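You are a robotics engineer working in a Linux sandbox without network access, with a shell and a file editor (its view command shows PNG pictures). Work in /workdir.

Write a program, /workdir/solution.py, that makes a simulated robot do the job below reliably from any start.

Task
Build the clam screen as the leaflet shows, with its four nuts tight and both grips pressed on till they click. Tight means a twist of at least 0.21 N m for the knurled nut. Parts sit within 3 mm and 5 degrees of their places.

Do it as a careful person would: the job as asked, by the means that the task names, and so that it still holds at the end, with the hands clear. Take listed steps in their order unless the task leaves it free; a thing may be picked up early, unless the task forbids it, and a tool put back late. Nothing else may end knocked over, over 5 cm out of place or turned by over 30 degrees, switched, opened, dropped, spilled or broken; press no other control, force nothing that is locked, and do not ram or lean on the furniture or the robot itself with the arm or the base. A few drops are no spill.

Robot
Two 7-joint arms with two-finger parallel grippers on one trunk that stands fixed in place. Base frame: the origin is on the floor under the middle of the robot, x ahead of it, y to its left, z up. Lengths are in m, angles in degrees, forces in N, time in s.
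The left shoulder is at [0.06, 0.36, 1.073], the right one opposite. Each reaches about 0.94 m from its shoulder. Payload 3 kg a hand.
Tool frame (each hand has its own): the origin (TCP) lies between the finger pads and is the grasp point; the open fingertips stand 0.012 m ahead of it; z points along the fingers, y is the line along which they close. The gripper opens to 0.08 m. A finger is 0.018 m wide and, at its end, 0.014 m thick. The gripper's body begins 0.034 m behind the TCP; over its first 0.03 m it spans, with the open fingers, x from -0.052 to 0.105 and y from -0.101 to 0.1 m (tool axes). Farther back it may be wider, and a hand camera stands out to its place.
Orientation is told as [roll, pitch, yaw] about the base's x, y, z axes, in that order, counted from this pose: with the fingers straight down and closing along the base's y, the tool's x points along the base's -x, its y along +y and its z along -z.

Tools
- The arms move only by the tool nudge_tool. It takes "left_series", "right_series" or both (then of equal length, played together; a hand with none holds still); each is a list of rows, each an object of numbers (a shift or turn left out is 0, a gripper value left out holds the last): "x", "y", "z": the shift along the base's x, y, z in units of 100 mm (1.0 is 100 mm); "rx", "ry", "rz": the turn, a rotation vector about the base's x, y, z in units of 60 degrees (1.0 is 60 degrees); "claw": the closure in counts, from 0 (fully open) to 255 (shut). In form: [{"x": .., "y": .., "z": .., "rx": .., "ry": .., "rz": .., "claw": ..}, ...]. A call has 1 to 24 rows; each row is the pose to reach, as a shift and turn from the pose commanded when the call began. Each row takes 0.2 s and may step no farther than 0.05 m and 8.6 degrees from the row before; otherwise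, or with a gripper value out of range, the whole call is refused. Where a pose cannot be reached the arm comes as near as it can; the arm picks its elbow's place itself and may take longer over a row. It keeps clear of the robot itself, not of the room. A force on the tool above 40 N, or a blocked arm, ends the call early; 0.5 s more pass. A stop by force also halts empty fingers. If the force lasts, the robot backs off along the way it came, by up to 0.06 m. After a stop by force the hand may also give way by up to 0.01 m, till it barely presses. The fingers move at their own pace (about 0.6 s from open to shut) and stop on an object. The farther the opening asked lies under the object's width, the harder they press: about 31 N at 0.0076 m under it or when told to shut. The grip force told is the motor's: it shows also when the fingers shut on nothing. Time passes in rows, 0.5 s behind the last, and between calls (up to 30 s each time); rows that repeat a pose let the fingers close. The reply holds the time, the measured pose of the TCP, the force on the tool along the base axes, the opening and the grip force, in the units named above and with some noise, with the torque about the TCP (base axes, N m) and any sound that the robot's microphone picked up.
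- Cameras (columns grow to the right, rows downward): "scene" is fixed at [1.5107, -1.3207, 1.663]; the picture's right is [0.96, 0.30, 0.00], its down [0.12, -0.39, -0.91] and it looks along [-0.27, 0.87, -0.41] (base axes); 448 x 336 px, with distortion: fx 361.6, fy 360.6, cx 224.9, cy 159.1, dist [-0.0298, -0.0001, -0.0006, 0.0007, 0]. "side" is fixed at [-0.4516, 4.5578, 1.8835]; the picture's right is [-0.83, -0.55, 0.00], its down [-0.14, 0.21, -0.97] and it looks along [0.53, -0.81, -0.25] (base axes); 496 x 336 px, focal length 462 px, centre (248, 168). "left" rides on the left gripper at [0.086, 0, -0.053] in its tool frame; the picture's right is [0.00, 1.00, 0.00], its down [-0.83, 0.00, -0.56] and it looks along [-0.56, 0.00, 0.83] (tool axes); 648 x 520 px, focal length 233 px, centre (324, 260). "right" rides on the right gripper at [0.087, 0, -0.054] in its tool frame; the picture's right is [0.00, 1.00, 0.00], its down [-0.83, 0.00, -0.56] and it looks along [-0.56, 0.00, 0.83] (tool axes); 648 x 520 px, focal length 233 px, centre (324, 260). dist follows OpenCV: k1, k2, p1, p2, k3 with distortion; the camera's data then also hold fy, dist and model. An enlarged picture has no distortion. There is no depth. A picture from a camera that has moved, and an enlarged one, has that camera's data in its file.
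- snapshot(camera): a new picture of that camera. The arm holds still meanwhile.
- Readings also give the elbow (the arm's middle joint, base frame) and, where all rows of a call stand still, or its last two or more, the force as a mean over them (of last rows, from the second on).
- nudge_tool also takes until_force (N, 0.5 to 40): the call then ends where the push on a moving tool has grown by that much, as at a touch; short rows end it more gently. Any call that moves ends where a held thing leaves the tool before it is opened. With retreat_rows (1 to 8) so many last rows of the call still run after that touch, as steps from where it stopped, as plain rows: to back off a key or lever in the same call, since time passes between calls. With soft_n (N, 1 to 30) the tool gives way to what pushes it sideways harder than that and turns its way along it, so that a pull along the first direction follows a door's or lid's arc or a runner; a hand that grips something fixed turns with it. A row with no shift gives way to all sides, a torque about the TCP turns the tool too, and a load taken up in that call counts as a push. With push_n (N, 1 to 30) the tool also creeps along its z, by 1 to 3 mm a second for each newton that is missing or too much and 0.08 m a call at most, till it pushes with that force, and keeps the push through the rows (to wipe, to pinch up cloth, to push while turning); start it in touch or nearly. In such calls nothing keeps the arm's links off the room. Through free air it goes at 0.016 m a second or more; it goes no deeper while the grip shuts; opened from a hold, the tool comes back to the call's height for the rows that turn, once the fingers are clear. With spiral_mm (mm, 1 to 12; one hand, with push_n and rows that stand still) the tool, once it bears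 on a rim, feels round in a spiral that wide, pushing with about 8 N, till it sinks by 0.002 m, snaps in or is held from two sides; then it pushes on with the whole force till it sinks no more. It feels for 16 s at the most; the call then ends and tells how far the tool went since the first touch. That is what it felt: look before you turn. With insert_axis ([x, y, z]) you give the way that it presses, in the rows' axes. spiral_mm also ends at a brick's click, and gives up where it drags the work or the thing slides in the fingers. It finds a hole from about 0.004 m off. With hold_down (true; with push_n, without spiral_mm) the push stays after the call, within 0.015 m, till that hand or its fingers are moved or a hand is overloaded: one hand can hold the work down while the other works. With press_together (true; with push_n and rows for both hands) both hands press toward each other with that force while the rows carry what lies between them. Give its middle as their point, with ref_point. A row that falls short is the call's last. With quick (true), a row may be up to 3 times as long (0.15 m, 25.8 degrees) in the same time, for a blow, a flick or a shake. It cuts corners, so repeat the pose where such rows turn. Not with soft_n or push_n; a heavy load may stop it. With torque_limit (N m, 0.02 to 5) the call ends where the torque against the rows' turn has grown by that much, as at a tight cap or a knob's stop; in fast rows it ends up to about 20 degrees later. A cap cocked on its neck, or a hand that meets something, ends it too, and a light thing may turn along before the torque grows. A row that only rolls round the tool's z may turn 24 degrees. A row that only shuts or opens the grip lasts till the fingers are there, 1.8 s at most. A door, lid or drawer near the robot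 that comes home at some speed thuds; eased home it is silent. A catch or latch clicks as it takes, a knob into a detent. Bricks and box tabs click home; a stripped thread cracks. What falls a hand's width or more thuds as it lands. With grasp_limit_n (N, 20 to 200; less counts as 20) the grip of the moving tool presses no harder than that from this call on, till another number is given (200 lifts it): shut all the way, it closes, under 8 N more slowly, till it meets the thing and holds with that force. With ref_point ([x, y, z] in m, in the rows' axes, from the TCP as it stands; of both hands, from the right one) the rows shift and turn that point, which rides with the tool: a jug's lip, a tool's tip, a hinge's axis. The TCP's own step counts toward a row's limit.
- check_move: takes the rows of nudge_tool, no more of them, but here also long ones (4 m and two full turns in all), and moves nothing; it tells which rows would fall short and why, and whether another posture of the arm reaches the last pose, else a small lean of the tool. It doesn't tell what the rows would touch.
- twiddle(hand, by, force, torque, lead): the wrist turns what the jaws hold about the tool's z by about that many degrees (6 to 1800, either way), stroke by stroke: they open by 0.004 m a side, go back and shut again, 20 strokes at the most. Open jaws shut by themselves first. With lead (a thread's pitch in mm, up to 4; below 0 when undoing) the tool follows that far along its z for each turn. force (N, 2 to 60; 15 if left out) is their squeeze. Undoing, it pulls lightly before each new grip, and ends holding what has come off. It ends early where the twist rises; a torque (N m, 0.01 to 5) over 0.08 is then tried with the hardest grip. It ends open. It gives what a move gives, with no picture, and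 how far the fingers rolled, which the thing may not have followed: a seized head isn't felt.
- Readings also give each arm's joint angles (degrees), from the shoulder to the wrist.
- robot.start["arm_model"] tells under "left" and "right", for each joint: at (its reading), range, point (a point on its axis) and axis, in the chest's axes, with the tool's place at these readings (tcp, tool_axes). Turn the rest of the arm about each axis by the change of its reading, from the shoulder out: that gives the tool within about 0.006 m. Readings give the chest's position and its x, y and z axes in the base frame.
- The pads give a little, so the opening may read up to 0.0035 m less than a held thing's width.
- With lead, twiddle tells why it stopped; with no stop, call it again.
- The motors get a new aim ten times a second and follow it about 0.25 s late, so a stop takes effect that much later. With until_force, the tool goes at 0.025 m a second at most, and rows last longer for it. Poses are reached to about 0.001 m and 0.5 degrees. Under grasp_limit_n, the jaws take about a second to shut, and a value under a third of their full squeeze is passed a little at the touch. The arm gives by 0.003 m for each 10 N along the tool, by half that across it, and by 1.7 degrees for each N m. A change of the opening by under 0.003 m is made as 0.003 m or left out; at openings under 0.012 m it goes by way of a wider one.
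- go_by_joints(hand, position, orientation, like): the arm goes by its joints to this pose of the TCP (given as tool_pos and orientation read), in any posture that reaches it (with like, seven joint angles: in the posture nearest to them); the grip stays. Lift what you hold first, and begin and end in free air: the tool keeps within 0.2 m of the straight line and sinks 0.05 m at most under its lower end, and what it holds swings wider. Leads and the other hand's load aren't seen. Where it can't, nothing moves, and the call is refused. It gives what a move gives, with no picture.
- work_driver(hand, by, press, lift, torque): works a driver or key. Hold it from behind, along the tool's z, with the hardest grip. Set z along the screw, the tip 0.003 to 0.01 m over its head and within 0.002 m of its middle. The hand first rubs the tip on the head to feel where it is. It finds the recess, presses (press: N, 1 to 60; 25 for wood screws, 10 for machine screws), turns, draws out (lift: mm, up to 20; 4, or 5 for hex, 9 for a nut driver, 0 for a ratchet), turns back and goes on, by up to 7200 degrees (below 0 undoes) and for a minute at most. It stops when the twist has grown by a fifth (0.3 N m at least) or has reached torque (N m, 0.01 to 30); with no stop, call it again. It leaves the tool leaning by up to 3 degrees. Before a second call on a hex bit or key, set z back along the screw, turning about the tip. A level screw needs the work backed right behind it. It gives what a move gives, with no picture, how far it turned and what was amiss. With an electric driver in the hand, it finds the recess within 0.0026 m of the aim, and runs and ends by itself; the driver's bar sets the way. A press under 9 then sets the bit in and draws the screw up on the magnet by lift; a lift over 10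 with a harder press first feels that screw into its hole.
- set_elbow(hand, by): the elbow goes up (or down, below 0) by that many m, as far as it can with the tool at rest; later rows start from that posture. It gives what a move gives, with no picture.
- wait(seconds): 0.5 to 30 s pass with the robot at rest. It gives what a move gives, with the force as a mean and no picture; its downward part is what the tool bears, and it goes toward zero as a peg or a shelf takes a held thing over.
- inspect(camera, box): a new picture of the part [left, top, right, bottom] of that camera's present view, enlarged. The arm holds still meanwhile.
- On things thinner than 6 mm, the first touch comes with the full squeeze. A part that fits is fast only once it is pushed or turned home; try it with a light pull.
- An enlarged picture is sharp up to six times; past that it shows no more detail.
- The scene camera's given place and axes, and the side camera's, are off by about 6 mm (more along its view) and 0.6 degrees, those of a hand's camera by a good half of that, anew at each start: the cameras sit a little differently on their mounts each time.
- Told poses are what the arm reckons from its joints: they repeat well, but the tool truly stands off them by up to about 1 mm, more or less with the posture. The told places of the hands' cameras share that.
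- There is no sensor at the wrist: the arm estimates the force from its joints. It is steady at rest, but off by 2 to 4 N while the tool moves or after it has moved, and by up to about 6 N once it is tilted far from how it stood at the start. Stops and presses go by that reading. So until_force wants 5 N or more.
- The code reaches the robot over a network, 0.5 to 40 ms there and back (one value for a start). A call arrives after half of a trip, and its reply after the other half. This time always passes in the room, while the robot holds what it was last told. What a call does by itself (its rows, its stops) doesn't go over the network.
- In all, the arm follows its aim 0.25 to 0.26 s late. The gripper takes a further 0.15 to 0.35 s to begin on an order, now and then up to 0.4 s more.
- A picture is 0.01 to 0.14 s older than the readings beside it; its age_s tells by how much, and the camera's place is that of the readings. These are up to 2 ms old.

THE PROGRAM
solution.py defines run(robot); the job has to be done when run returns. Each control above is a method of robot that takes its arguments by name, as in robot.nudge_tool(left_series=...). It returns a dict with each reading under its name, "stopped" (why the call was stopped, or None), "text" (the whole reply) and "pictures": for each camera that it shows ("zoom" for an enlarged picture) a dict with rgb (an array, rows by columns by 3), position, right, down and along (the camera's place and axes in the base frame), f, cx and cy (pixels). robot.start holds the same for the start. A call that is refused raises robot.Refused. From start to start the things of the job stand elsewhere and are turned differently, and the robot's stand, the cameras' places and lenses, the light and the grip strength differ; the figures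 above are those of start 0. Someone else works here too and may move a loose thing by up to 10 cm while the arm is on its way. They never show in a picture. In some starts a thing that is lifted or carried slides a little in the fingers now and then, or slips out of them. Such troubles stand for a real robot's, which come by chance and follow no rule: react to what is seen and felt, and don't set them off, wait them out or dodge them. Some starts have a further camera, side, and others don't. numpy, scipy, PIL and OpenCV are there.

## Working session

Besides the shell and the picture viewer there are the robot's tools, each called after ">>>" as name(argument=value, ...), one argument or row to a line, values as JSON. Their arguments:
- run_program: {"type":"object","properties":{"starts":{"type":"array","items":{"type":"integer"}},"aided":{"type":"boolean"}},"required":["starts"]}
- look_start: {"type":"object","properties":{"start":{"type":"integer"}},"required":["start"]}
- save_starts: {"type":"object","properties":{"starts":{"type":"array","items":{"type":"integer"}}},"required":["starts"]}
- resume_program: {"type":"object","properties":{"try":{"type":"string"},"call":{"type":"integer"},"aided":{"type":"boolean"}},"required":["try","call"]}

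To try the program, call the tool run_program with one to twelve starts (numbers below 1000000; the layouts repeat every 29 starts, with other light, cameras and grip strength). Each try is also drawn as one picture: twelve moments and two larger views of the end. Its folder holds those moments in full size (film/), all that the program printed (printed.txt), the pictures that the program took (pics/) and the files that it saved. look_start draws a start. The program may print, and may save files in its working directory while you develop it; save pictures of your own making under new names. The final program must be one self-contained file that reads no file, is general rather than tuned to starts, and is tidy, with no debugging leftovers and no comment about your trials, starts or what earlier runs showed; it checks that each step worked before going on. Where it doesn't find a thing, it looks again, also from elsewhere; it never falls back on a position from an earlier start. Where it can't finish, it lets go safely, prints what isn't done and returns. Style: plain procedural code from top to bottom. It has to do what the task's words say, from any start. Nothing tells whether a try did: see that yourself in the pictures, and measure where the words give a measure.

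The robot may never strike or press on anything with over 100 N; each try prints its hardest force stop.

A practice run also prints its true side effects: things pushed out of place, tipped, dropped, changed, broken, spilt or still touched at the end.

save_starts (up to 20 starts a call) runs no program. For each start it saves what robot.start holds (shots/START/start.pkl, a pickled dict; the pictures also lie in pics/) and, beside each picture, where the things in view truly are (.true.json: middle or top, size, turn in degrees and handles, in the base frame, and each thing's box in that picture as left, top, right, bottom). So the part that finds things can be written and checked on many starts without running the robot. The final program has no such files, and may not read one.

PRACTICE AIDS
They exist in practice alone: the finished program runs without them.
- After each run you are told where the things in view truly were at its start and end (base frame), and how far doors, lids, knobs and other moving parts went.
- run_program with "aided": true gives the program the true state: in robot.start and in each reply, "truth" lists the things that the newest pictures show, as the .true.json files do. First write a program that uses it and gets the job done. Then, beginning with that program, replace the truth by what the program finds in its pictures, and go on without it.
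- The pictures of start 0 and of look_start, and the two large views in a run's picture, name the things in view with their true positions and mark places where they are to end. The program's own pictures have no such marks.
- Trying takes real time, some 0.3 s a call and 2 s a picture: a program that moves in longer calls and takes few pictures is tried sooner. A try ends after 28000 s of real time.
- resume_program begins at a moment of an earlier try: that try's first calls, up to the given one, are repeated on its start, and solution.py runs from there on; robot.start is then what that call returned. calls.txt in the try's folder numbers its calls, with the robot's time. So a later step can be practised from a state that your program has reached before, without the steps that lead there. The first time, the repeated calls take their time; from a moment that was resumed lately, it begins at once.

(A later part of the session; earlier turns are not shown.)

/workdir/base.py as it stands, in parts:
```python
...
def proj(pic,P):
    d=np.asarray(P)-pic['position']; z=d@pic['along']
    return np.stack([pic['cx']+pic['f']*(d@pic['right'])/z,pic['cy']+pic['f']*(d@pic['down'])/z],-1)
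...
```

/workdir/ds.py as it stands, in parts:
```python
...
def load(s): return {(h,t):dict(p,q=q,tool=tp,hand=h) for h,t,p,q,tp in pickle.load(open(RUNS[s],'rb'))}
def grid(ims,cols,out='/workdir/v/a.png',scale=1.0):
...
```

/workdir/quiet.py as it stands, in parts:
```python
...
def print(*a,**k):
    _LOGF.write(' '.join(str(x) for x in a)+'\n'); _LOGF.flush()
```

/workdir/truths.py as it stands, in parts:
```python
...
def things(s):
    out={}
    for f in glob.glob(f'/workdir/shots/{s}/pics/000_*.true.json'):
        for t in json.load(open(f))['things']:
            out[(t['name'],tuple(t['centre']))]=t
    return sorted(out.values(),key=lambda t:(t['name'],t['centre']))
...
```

View /workdir/v/a.png

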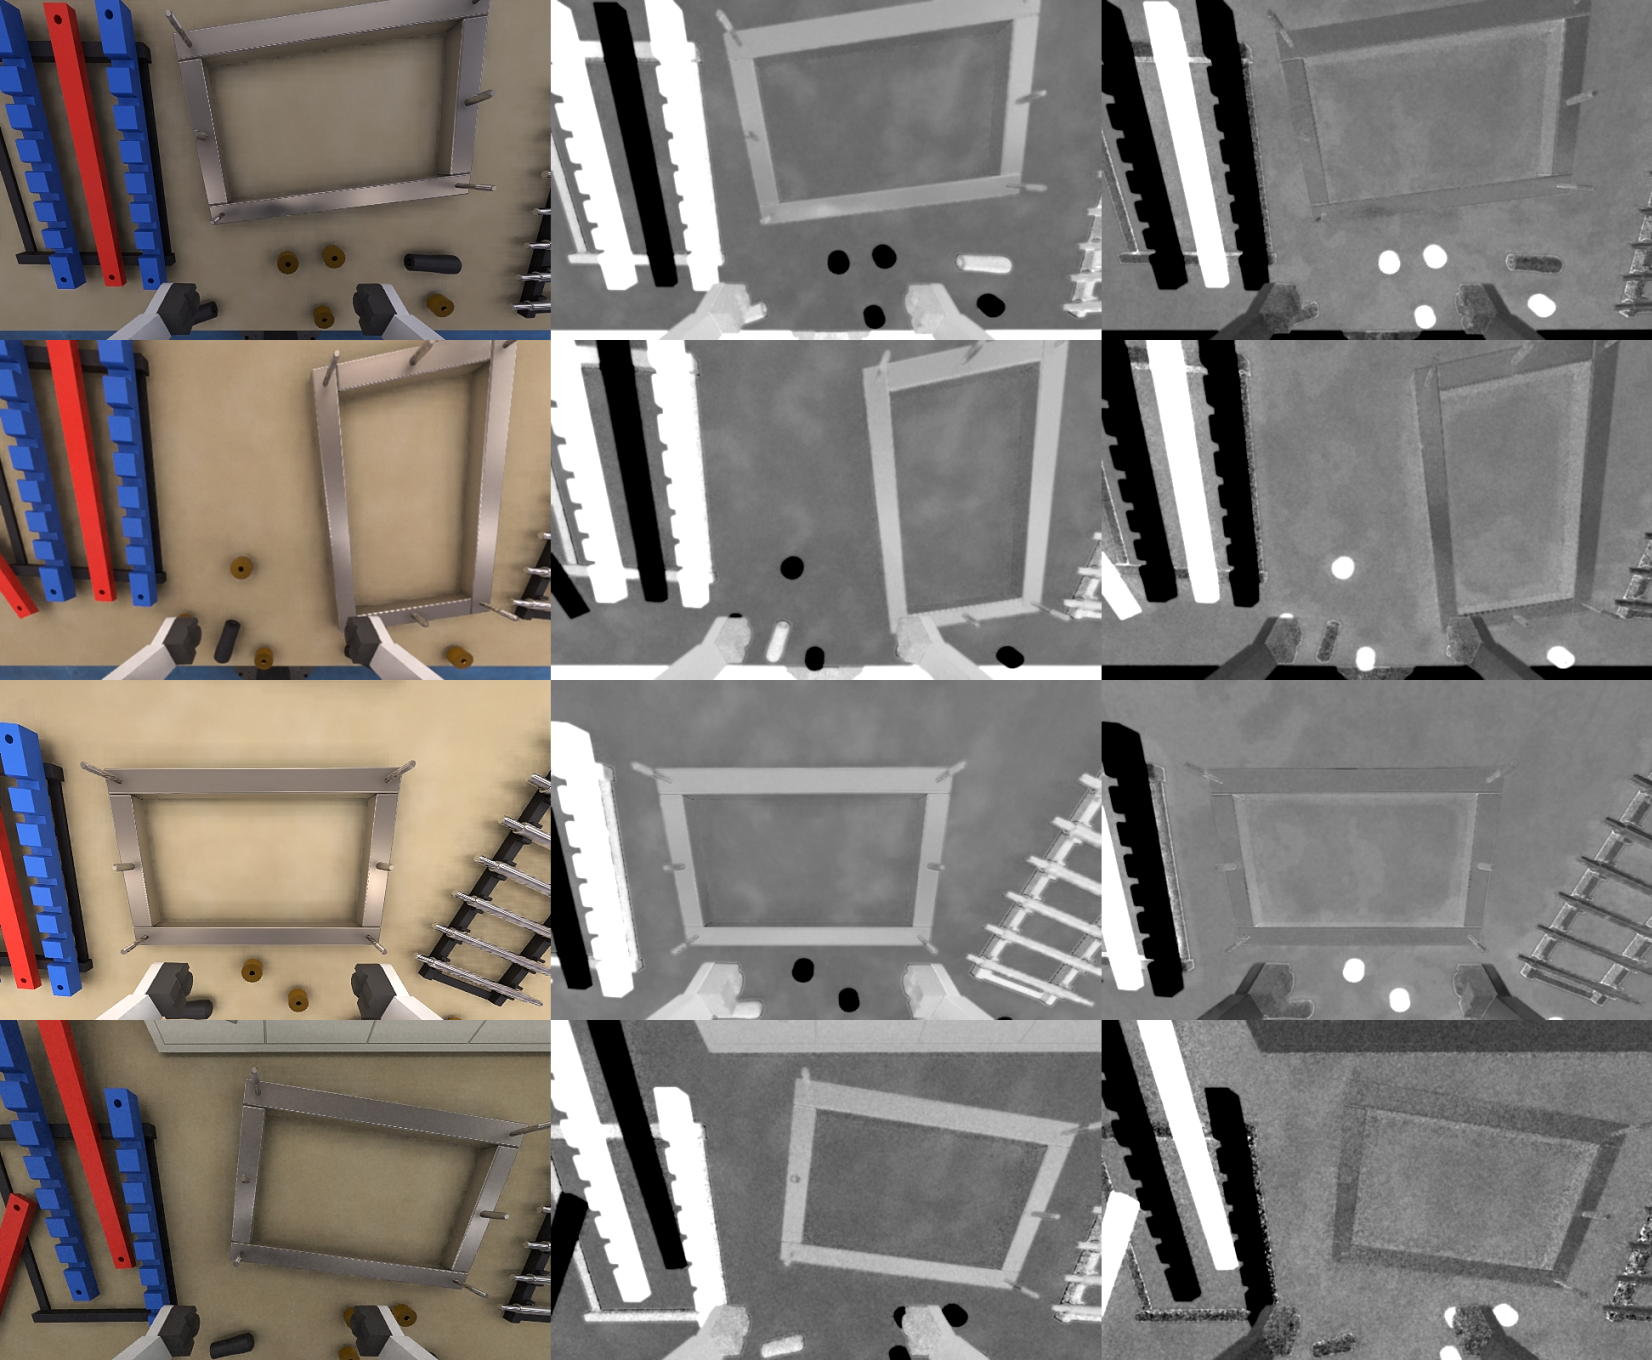

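```bash
cd /workdir && ls && cat quiet.py base.py kin.py e1.py ds.py truths.py mont.py
```

```text
base.py
ds.py
e1.py
kin.py
mont.py
pics
quiet.py
runs
shots
solution.py
start0
truths.py
v
_LOGF=open('log.txt','w')
def print(*a,**k):
    _LOGF.write(' '.join(str(x) for x in a)+'\n'); _LOGF.flush()
import numpy as np, pickle, math, cv2
from scipy.spatial.transform import Rotation as Rot
R0=np.diag([-1.,1.,-1.])
S={}
def rot_of(o): return Rot.from_euler('xyz',o,degrees=True).as_matrix()@R0
def ori_of(R): return Rot.from_matrix(R@R0).as_euler('xyz',degrees=True)
def pose(h): return np.array(S['r'][h+'_tool_pos']), rot_of(S['r'][h+'_orientation'])
def init(robot):
    S['robot']=robot; S['r']=robot.start
def call(name,**k):
    r=getattr(S['robot'],name)(**k)
    if 'left_tool_pos' in r: S['r']=r
    return r
def extra(r):
    std=('time_s','left_','right_','chest','left joints','right joints')
    return ' | '.join(l for l in r['text'].split('\n') if not l.startswith(std))
def show(h,tag=''):
    r=S['r']; print(tag,r['time_s'],h,r[h+'_tool_pos'],r[h+'_orientation'],'F',r[h+'_contact_force'],'T',r[h+'_wrist_torque'],'w',r[h+'_gripper_width'],r[h+'_grasp_force'],'q',r[h+'_joint angles'],r['stopped'],extra(r))
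def move(h,p=None,o=None,claw=None,step=0.04,hold=1,**kw):
    p0,Ra=pose(h)
    p=p0 if p is None else np.array(p,float)
    Rb=Ra if o is None else (rot_of(o) if np.ndim(o)==1 else o)
    rv=Rot.from_matrix(Rb@Ra.T).as_rotvec()
    n=max(1,int(math.ceil(max(np.linalg.norm(p-p0)/step,np.degrees(np.linalg.norm(rv))/8))))
    done=0
    while done<n:
        m=min(22,n-done); rows=[]
        for i in range(1,m+1):
            d=(p-p0)*i/n*10; v=np.degrees(rv)*i/n/60
            row=dict(x=d[0],y=d[1],z=d[2],rx=v[0],ry=v[1],rz=v[2])
            if claw is not None: row['claw']=claw
            rows.append({k:float(x) for k,x in row.items()})
        done+=m
        if done==n: rows+= [rows[-1]]*hold
        r=call('nudge_tool',**{h+'_series':rows},**kw)
        show(h,'mv')
        if r['stopped']: return r
    return r
def goj(h,p,o,like=None):
    if np.ndim(o)==2: o=ori_of(o)
    k={} if like is None else {'like':[float(x) for x in like]}
    try:
        r=call('go_by_joints',hand=h,position=[float(x) for x in p],orientation=[float(x) for x in o],**k); show(h,'goj'); return r
    except S['robot'].Refused as e: print('refused',e)
def snap(h,name=None):
    r=call('snapshot',camera=h); pic=r['pictures'][h]
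    if name: pickle.dump(pic,open(name+'.pkl','wb'))
    return pic
def zoom(h,box,name=None):
    r=call('inspect',camera=h,box=[float(b) for b in box]); pic=r['pictures']['zoom']
    if name: pickle.dump(pic,open(name+'.pkl','wb'))
    return pic
def proj(pic,P):
    d=np.asarray(P)-pic['position']; z=d@pic['along']
    return np.stack([pic['cx']+pic['f']*(d@pic['right'])/z,pic['cy']+pic['f']*(d@pic['down'])/z],-1)
def zoom_at(h,pic,P,k=4,name=None):
    u,v=proj(pic,P); w,hh=324/k,260/k
    u=min(max(u,w),648-w); v=min(max(v,hh),520-hh)
    return zoom(h,[u-w,v-hh,u+w,v+hh],name)
def turn(v):
    return Rot.from_rotvec(v).as_matrix()
def forward(h,Q):
    m=S['robot'].start['arm_model'][h]
    Q=np.atleast_2d(Q); n=len(Q)
    R=np.tile(np.eye(3),(n,1,1)); t=np.tile(np.array(S['robot'].start['chest position']),(n,1))
    axes=[];points=[]
    for j in range(7):
        a=np.array(m['axis'][j]);a/=np.linalg.norm(a);p=np.array(m['point'][j])
        axes.append(R@a);points.append(R@p+t)
        R=R@turn(np.radians(Q[:,j]-m['at'][j])[:,None]*a)
        t=points[-1]-R@p
    tcp=R@np.array(m['tcp'])+t
    axes=np.stack(axes,2);points=np.stack(points,2)
    J=np.concatenate([np.cross(axes,tcp[:,:,None]-points,axis=1),axes],1)
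    return tcp,R@np.array(m['tool_axes']).T,J,points
SIDE={'left':1,'right':-1}
def split(h,p,R):
    z=R[:,2]; ax=np.cross([0,0,-1.],z); s=np.linalg.norm(ax)
    lean=ax/max(s,1e-9)*math.atan2(s,-z[2])
    x=-(turn(-lean)@R)[:,0]
    az=math.degrees(math.atan2(p[1]-0.36*SIDE[h],p[0]-0.06))
    mid=az-45*SIDE[h]
    yaw=(math.degrees(math.atan2(x[1],x[0]))-mid+180)%360-180+mid
    return lean,yaw,az
def postures(h,P,Rs):
    P=np.atleast_2d(P);Rs=np.array(Rs).reshape(-1,3,3)
    lim=np.array(S['robot'].start['arm_model'][h]['range'])
    Q=[]
    for p,R in zip(P,Rs):
        lean,yaw,az=split(h,p,R)
        Q.append([-az*SIDE[h],25,0,105,0,45,(yaw-az)*SIDE[h]])
    Q=np.array(Q,float);rest=Q.copy()
    for i in range(60):
        p,R,J,_=forward(h,Q)
        e=np.concatenate([P-p,0.2*Rot.from_matrix(Rs@R.transpose(0,2,1)).as_rotvec()],1)
        J=J*np.array([1,1,1,.2,.2,.2])[None,:,None]
        Jp=J.transpose(0,2,1)@np.linalg.inv(J@J.transpose(0,2,1)+4e-4*np.eye(6))
        push=np.clip(lim[:,0]+25-Q,0,None)-np.clip(Q-lim[:,1]+25,0,None)
        pull=np.radians(0.1*(rest-Q)*[0,0,1,0,.3,0,0]+0.3*push)*(i<45)
        d=np.degrees((Jp@(e[:,:,None]-J@pull[:,:,None]))[:,:,0]+pull)
        Q=np.clip(Q+d/np.maximum(1,np.abs(d).max(1,keepdims=True)/12),lim[:,0],lim[:,1])
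        Q[:,3]=np.maximum(Q[:,3],30)
    slack=np.minimum(Q-lim[:,0]-[0,0,0,24,0,0,0],lim[:,1]-Q).min(1)
    return Q,np.where(np.linalg.norm(e,axis=1)<0.001,slack,-1000*np.linalg.norm(e,axis=1))
def goto(h,p,o):
    R=rot_of(o) if np.ndim(o)==1 else o
    Q,s=postures(h,p,R); print('ik',Q.round(0),s.round(1))
    return goj(h,p,R,Q[0])
def tool(yaw,lean=(0,0)):
    lx,ly=np.radians(lean)
    return turn([ly,-lx,0])@turn([0,0,math.radians(yaw)])@R0
LOG=[]
def rec(h,tag,boxes=()):
    p=snap(h); LOG.append((h,tag,p,S['r'][h+'_joint angles'],pose(h)))
    for b in boxes: LOG.append((h,tag+'z',zoom(h,b),S['r'][h+'_joint angles'],pose(h)))
def run(robot):
    init(robot)
    for h in('left','right'):
        s=SIDE[h]; move(h,[0.5,0.42*s,1.05],claw=0)
    for h in('left','right'):
        s=SIDE[h]
        goto(h,[0.66,0.33*s,1.03],tool(-180*s,(17,0))); rec(h,'side')
        move(h,[0.66,0.04*s,1.03],tool(-180*s,(17,0))); rec(h,'mid')
        move(h,[0.60,0.04*s,0.88],tool(-180*s)); rec(h,'c0')
        move(h,[0.60,0.04*s,0.88],tool(-90*s)); rec(h,'c1')
        move(h,[0.60,0.04*s,0.88],tool(0*s)); rec(h,'c2')
        move(h,[0.60,0.04*s,0.88],tool(70*s)); rec(h,'c3')
        move(h,[0.53,0.04*s,0.88],tool(0*s,(20,0))); rec(h,'c4')
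        move(h,[0.60,0.12*s,0.87],tool(-90*s,(0,-25*s))); rec(h,'c5')
        move(h,[0.74,-0.02*s,0.89],tool(-180*s,(20,0))); rec(h,'frame')
        move(h,[0.5,0.42*s,1.05],tool(-180*s))
    pickle.dump(LOG,open('log.pkl','wb'))
import glob,pickle,numpy as np,cv2
from PIL import Image
RUNS={int(f.split('start')[1].split('/')[0]):f for f in sorted(glob.glob('/workdir/runs/00[78]_start*/log.pkl'))}
def load(s): return {(h,t):dict(p,q=q,tool=tp,hand=h) for h,t,p,q,tp in pickle.load(open(RUNS[s],'rb'))}
def grid(ims,cols,out='/workdir/v/a.png',scale=1.0):
    ims=[np.dstack([i]*3) if i.ndim==2 else i for i in ims]
    ims=[np.clip(i,0,255).astype(np.uint8) for i in ims]
    h=max(i.shape[0] for i in ims);w=max(i.shape[1] for i in ims)
    rows=(len(ims)+cols-1)//cols;W=np.zeros((rows*h,cols*w,3),np.uint8)
    for k,i in enumerate(ims): W[k//cols*h:k//cols*h+i.shape[0],k%cols*w:k%cols*w+i.shape[1]]=i
    if scale!=1: W=cv2.resize(W,None,fx=scale,fy=scale,interpolation=cv2.INTER_AREA if scale<1 else cv2.INTER_CUBIC)
    Image.fromarray(W).save(out)
import json,glob,pickle,numpy as np
def things(s):
    out={}
    for f in glob.glob(f'/workdir/shots/{s}/pics/000_*.true.json'):
        for t in json.load(open(f))['things']:
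            out[(t['name'],tuple(t['centre']))]=t
    return sorted(out.values(),key=lambda t:(t['name'],t['centre']))
if __name__=='__main__':
    import sys
    for s in map(int,sys.argv[1:]):
        d=pickle.load(open(f'shots/{s}/start.pkl','rb'))
        print('==',s,d['left_tool_pos'],d['right_tool_pos'],d['left_orientation'],d['right_orientation'],d['chest position'],list(d['pictures']))
        for t in things(s):
            print('  ',t['name'],t['centre'],t['size'],t['yaw'],t['tilt'],t['foot_top_z'],{k:v for k,v in t.items() if k not in('name','centre','size','yaw','tilt','foot_top_z','box')} or '')
import sys
from PIL import Image, ImageDraw
def mont(files,out,cols=2,scale=1.0,rot=False):
    ims=[Image.open(f).convert('RGB') for f in files]
    w,h=int(648*scale),int(520*scale)
    rows=(len(ims)+cols-1)//cols
    W=Image.new('RGB',(w*cols,h*rows))
    for i,(im,f) in enumerate(zip(ims,files)):
        if rot: im=im.rotate(180)
        im=im.resize((w,h),Image.LANCZOS); ImageDraw.Draw(im).text((3,3),f.split('/')[-1],fill=(255,255,0))
        W.paste(im,(w*(i%cols),h*(i//cols)))
    W.save(out)
if __name__=='__main__':
    a=sys.argv[1:]; rot=False
    if a[0]=='-r': rot=True; a=a[1:]
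    mont(a[2:],'/workdir/v/a.png',int(a[0]),float(a[1]),rot)
```

View /workdir/start0/pics/000_scene.png

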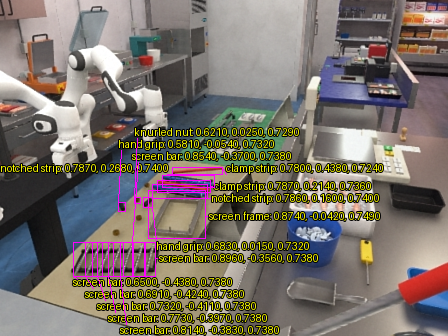

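```bash
cd /workdir && python3 truths.py 0 4 7 && ls runs | head -80 && python3 -c "
import ds
d=ds.load(0)
ds.grid([d[('left',t)]['rgb'] for t in ['side','mid','c0','frame']],2,scale=1.0)
"
```

```text
== 0 [0.6512, 0.2148, 0.9767] [0.5252, -0.2395, 1.0088] [0.0, -0.1, -0.1] [0.0, 0.0, -0.1] [0.0, 0.0001, 1.073] ['scene', 'right', 'left', 'side']
   clamp strip [0.78, 0.438, 0.724] [0.296, 0.022, 0.009] -151.0 0 [0.72, 0.729] 
   clamp strip [0.787, 0.214, 0.736] [0.296, 0.022, 0.009] -1.0 0 [0.732, 0.741] 
   hand grip [0.581, -0.054, 0.732] [0.025, 0.025, 0.06] 36.0 88 [0.716, 0.747] 
   hand grip [0.683, 0.015, 0.732] [0.025, 0.025, 0.06] 91.0 88 [0.718, 0.745] 
   knurled nut [0.593, 0.175, 0.729] [0.028, 0.028, 0.018] -103.0 0 [0.72, 0.738] 
   knurled nut [0.621, 0.025, 0.729] [0.028, 0.028, 0.018] -101.0 0 [0.72, 0.738] 
   notched strip [0.786, 0.16, 0.74] [0.296, 0.022, 0.016] -1.0 0 [0.732, 0.748] 
   notched strip [0.787, 0.268, 0.74] [0.296, 0.022, 0.016] -1.0 0 [0.732, 0.748] 
   screen bar [0.65, -0.438, 0.738] [0.012, 0.012, 0.192] 19.0 90 [0.731, 0.745] 
   screen bar [0.691, -0.424, 0.738] [0.012, 0.012, 0.192] 19.0 90 [0.731, 0.745] 
   screen bar [0.732, -0.411, 0.738] [0.012, 0.012, 0.192] 19.0 90 [0.731, 0.745] 
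   screen bar [0.773, -0.397, 0.738] [0.012, 0.012, 0.192] 19.0 90 [0.731, 0.745] 
   screen bar [0.814, -0.383, 0.738] [0.012, 0.012, 0.192] 19.0 90 [0.731, 0.745] 
   screen bar [0.854, -0.37, 0.738] [0.012, 0.012, 0.192] 19.0 90 [0.731, 0.745] 
   screen bar [0.896, -0.356, 0.738] [0.012, 0.012, 0.192] -161.0 90 [0.731, 0.745] 
   screen frame [0.874, -0.042, 0.749] [0.3, 0.194, 0.059] 100.0 0 [0.72, 0.779] 
== 4 [0.5635, 0.1101, 1.0383] [0.5233, -0.3113, 1.0256] [-0.1, -0.1, 0.1] [0.0, 0.0, -0.1] [-0.0001, 0.0002, 1.0731] ['scene', 'right', 'left', 'side']
   clamp strip [0.808, 0.36, 0.732] [0.296, 0.022, 0.009] -159.0 6 [0.72, 0.745] 
   clamp strip [0.838, 0.192, 0.736] [0.296, 0.022, 0.009] -4.0 0 [0.732, 0.741] 
   hand grip [0.596, -0.15, 0.732] [0.025, 0.025, 0.06] 62.0 88 [0.718, 0.745] 
   hand grip [0.623, 0.049, 0.732] [0.025, 0.025, 0.06] -19.0 88 [0.718, 0.745] 
   knurled nut [0.596, -0.283, 0.729] [0.028, 0.028, 0.018] 119.0 0 [0.72, 0.738] 
   knurled nut [0.65, 0.108, 0.729] [0.028, 0.028, 0.018] 12.0 0 [0.72, 0.738] 
   notched strip [0.835, 0.139, 0.74] [0.296, 0.022, 0.016] -4.0 0 [0.732, 0.748] 
   notched strip [0.842, 0.246, 0.74] [0.296, 0.022, 0.016] -4.0 0 [0.732, 0.748] 
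   screen bar [0.677, -0.418, 0.738] [0.012, 0.012, 0.192] -6.0 90 [0.731, 0.745] 
   screen bar [0.719, -0.423, 0.738] [0.012, 0.012, 0.192] -6.0 90 [0.731, 0.745] 
   screen bar [0.762, -0.428, 0.738] [0.012, 0.012, 0.192] -6.0 90 [0.731, 0.745] 
   screen bar [0.805, -0.433, 0.738] [0.012, 0.012, 0.192] -6.0 90 [0.731, 0.745] 
   screen bar [0.848, -0.438, 0.738] [0.012, 0.012, 0.192] -6.0 90 [0.731, 0.745] 
   screen bar [0.89, -0.442, 0.738] [0.012, 0.012, 0.192] -6.0 90 [0.731, 0.745] 
   screen bar [0.934, -0.447, 0.738] [0.012, 0.012, 0.192] 174.0 90 [0.731, 0.745] 
   screen frame [0.805, -0.177, 0.749] [0.3, 0.194, 0.059] 10.0 0 [0.72, 0.779] 
== 7 [0.483, 0.1782, 1.0007] [0.5859, -0.3486, 1.0092] [0.0, 0.0, -0.1] [0.0, 0.0, 0.1] [0.0, 0.0001, 1.073] ['scene', 'right', 'left', 'side']
   clamp strip [0.726, 0.368, 0.727] [0.296, 0.022, 0.009] -37.0 1 [0.72, 0.734] 
   clamp strip [0.766, 0.182, 0.736] [0.296, 0.022, 0.009] 1.0 0 [0.732, 0.741] 
   hand grip [0.573, -0.148, 0.732] [0.025, 0.025, 0.06] -17.0 88 [0.718, 0.745] 
   hand grip [0.585, 0.038, 0.732] [0.025, 0.025, 0.06] -10.0 88 [0.718, 0.745] 
   knurled nut [0.577, -0.051, 0.729] [0.028, 0.028, 0.018] -70.0 0 [0.72, 0.738] 
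   knurled nut [0.597, -0.265, 0.729] [0.028, 0.028, 0.018] -54.0 0 [0.72, 0.738] 
   notched strip [0.765, 0.236, 0.74] [0.296, 0.022, 0.016] 1.0 0 [0.732, 0.748] 
   notched strip [0.784, 0.09, 0.731] [0.296, 0.022, 0.016] -178.0 90 [0.72, 0.742] 
   screen bar [0.613, -0.426, 0.738] [0.012, 0.012, 0.192] 13.0 90 [0.731, 0.745] 
   screen bar [0.654, -0.416, 0.738] [0.012, 0.012, 0.192] 13.0 90 [0.731, 0.745] 
   screen bar [0.696, -0.406, 0.738] [0.012, 0.012, 0.192] 13.0 90 [0.731, 0.745] 
   screen bar [0.738, -0.396, 0.738] [0.012, 0.012, 0.192] 13.0 90 [0.731, 0.745] 
   screen bar [0.78, -0.386, 0.738] [0.012, 0.012, 0.192] 13.0 90 [0.731, 0.745] 
   screen bar [0.822, -0.376, 0.738] [0.012, 0.012, 0.192] 13.0 90 [0.731, 0.745] 
   screen bar [0.865, -0.366, 0.738] [0.012, 0.012, 0.192] -167.0 90 [0.731, 0.745] 
   screen frame [0.794, -0.082, 0.749] [0.3, 0.194, 0.059] -89.0 0 [0.72, 0.779] 
003_start0
004_start2
005_start2
006_start2
007_start0
007_start1
007_start2
007_start3
007_start4
007_start5
007_start6
007_start7
007_start8
007_start9
008_start15
008_start16
008_start17
008_start21
008_start22
008_start25
008_start27
008_start28
```

View /workdir/v/a.png

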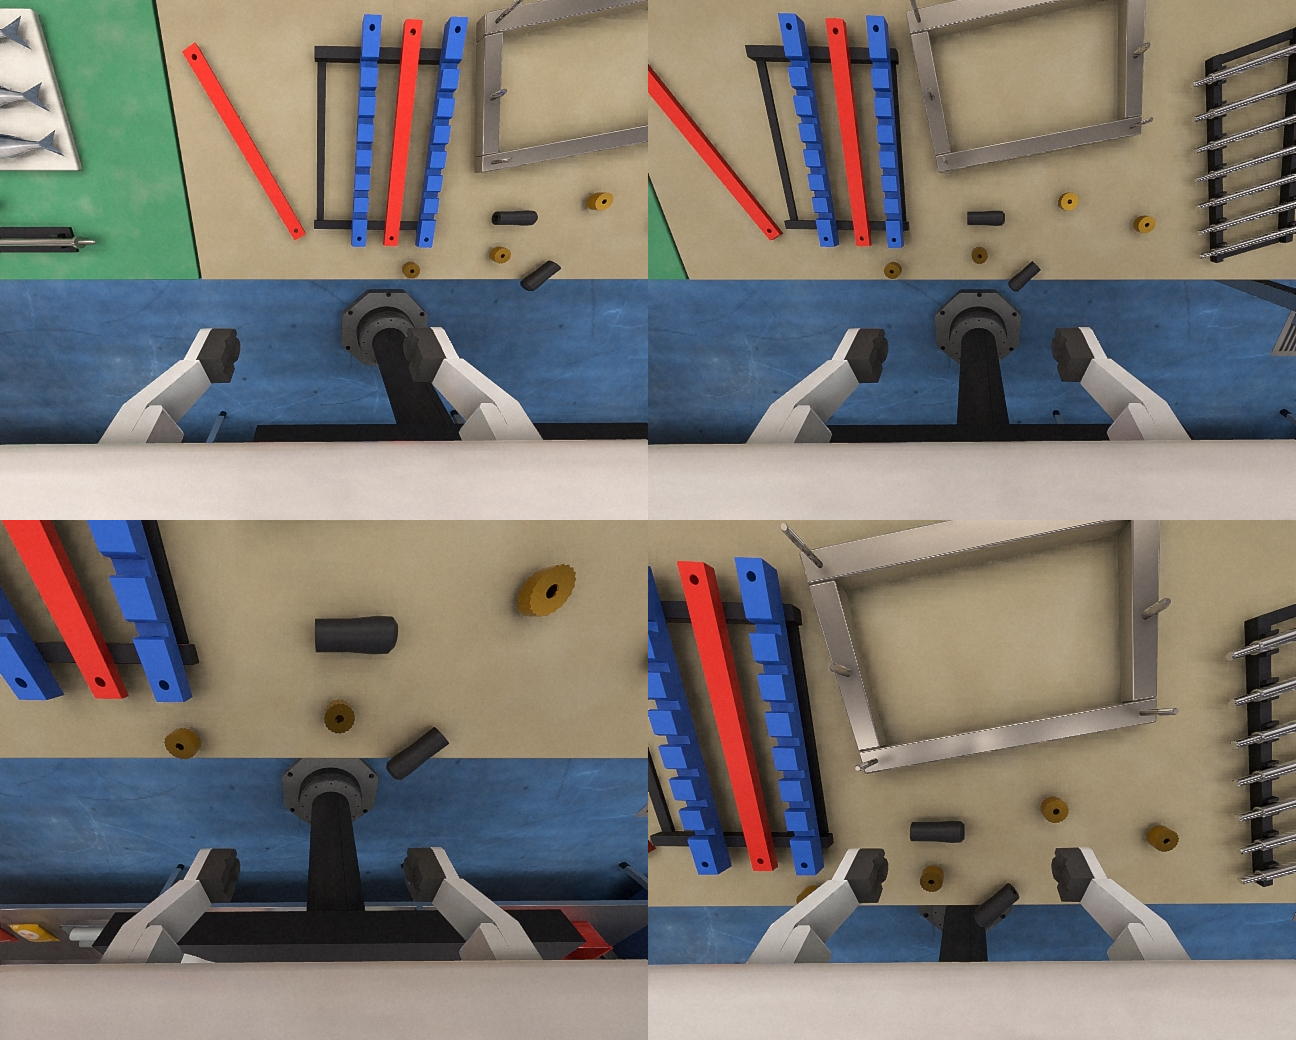

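```bash
cd /workdir
cat > t1.py <<'E'
import ds,numpy as np,cv2
from truths import things
from base import proj
ims=[]
for s in [0,1,2,3,5,8,9,15,21]:
    d=ds.load(s); N=[t for t in things(s) if t['name']=='knurled nut']
    k=0
    for h in('left','right'):
      for tag in['c0','c1','c2','c3','c4','c5']:
        p=d[(h,tag)]
        for t in N:
            u,v=proj(p,t['centre'])
            if 35<u<613 and 35<v<300 and k<10:
                ims.append(cv2.resize(cv2.getRectSubPix(p['rgb'],(56,56),(float(u),float(v))),None,fx=2,fy=2,interpolation=cv2.INTER_CUBIC));k+=1
    while k<10: ims.append(np.zeros((112,112,3)));k+=1
ds.grid(ims,10)
print({k:(v if k!='rgb' else v.shape) for k,v in p.items()})
E
python3 t1.py
```

```text
{'position': array([ 0.6003, -0.2207,  0.8813]), 'right': array([-1.e+00, -2.e-04,  1.e-04]), 'down': array([0.    , 0.5108, 0.8598]), 'along': array([-3.000e-04,  8.598e-01, -5.108e-01]), 'f': 233.0, 'cx': 324.0, 'cy': 260.0, 'age_s': 0.044, 'rgb': (520, 648, 3), 'q': [-33.6, 37.2, 53.2, 124.5, -10.3, 25.8, -69.2], 'tool': (array([ 0.6003, -0.12  ,  0.8694]), array([[-1.11022302e-16, -1.00000000e+00,  8.32667268e-17],
       [-9.05568799e-01,  1.11022302e-16,  4.24199423e-01],
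       [-4.24199423e-01,  0.00000000e+00, -9.05568799e-01]])), 'hand': 'right'}
```

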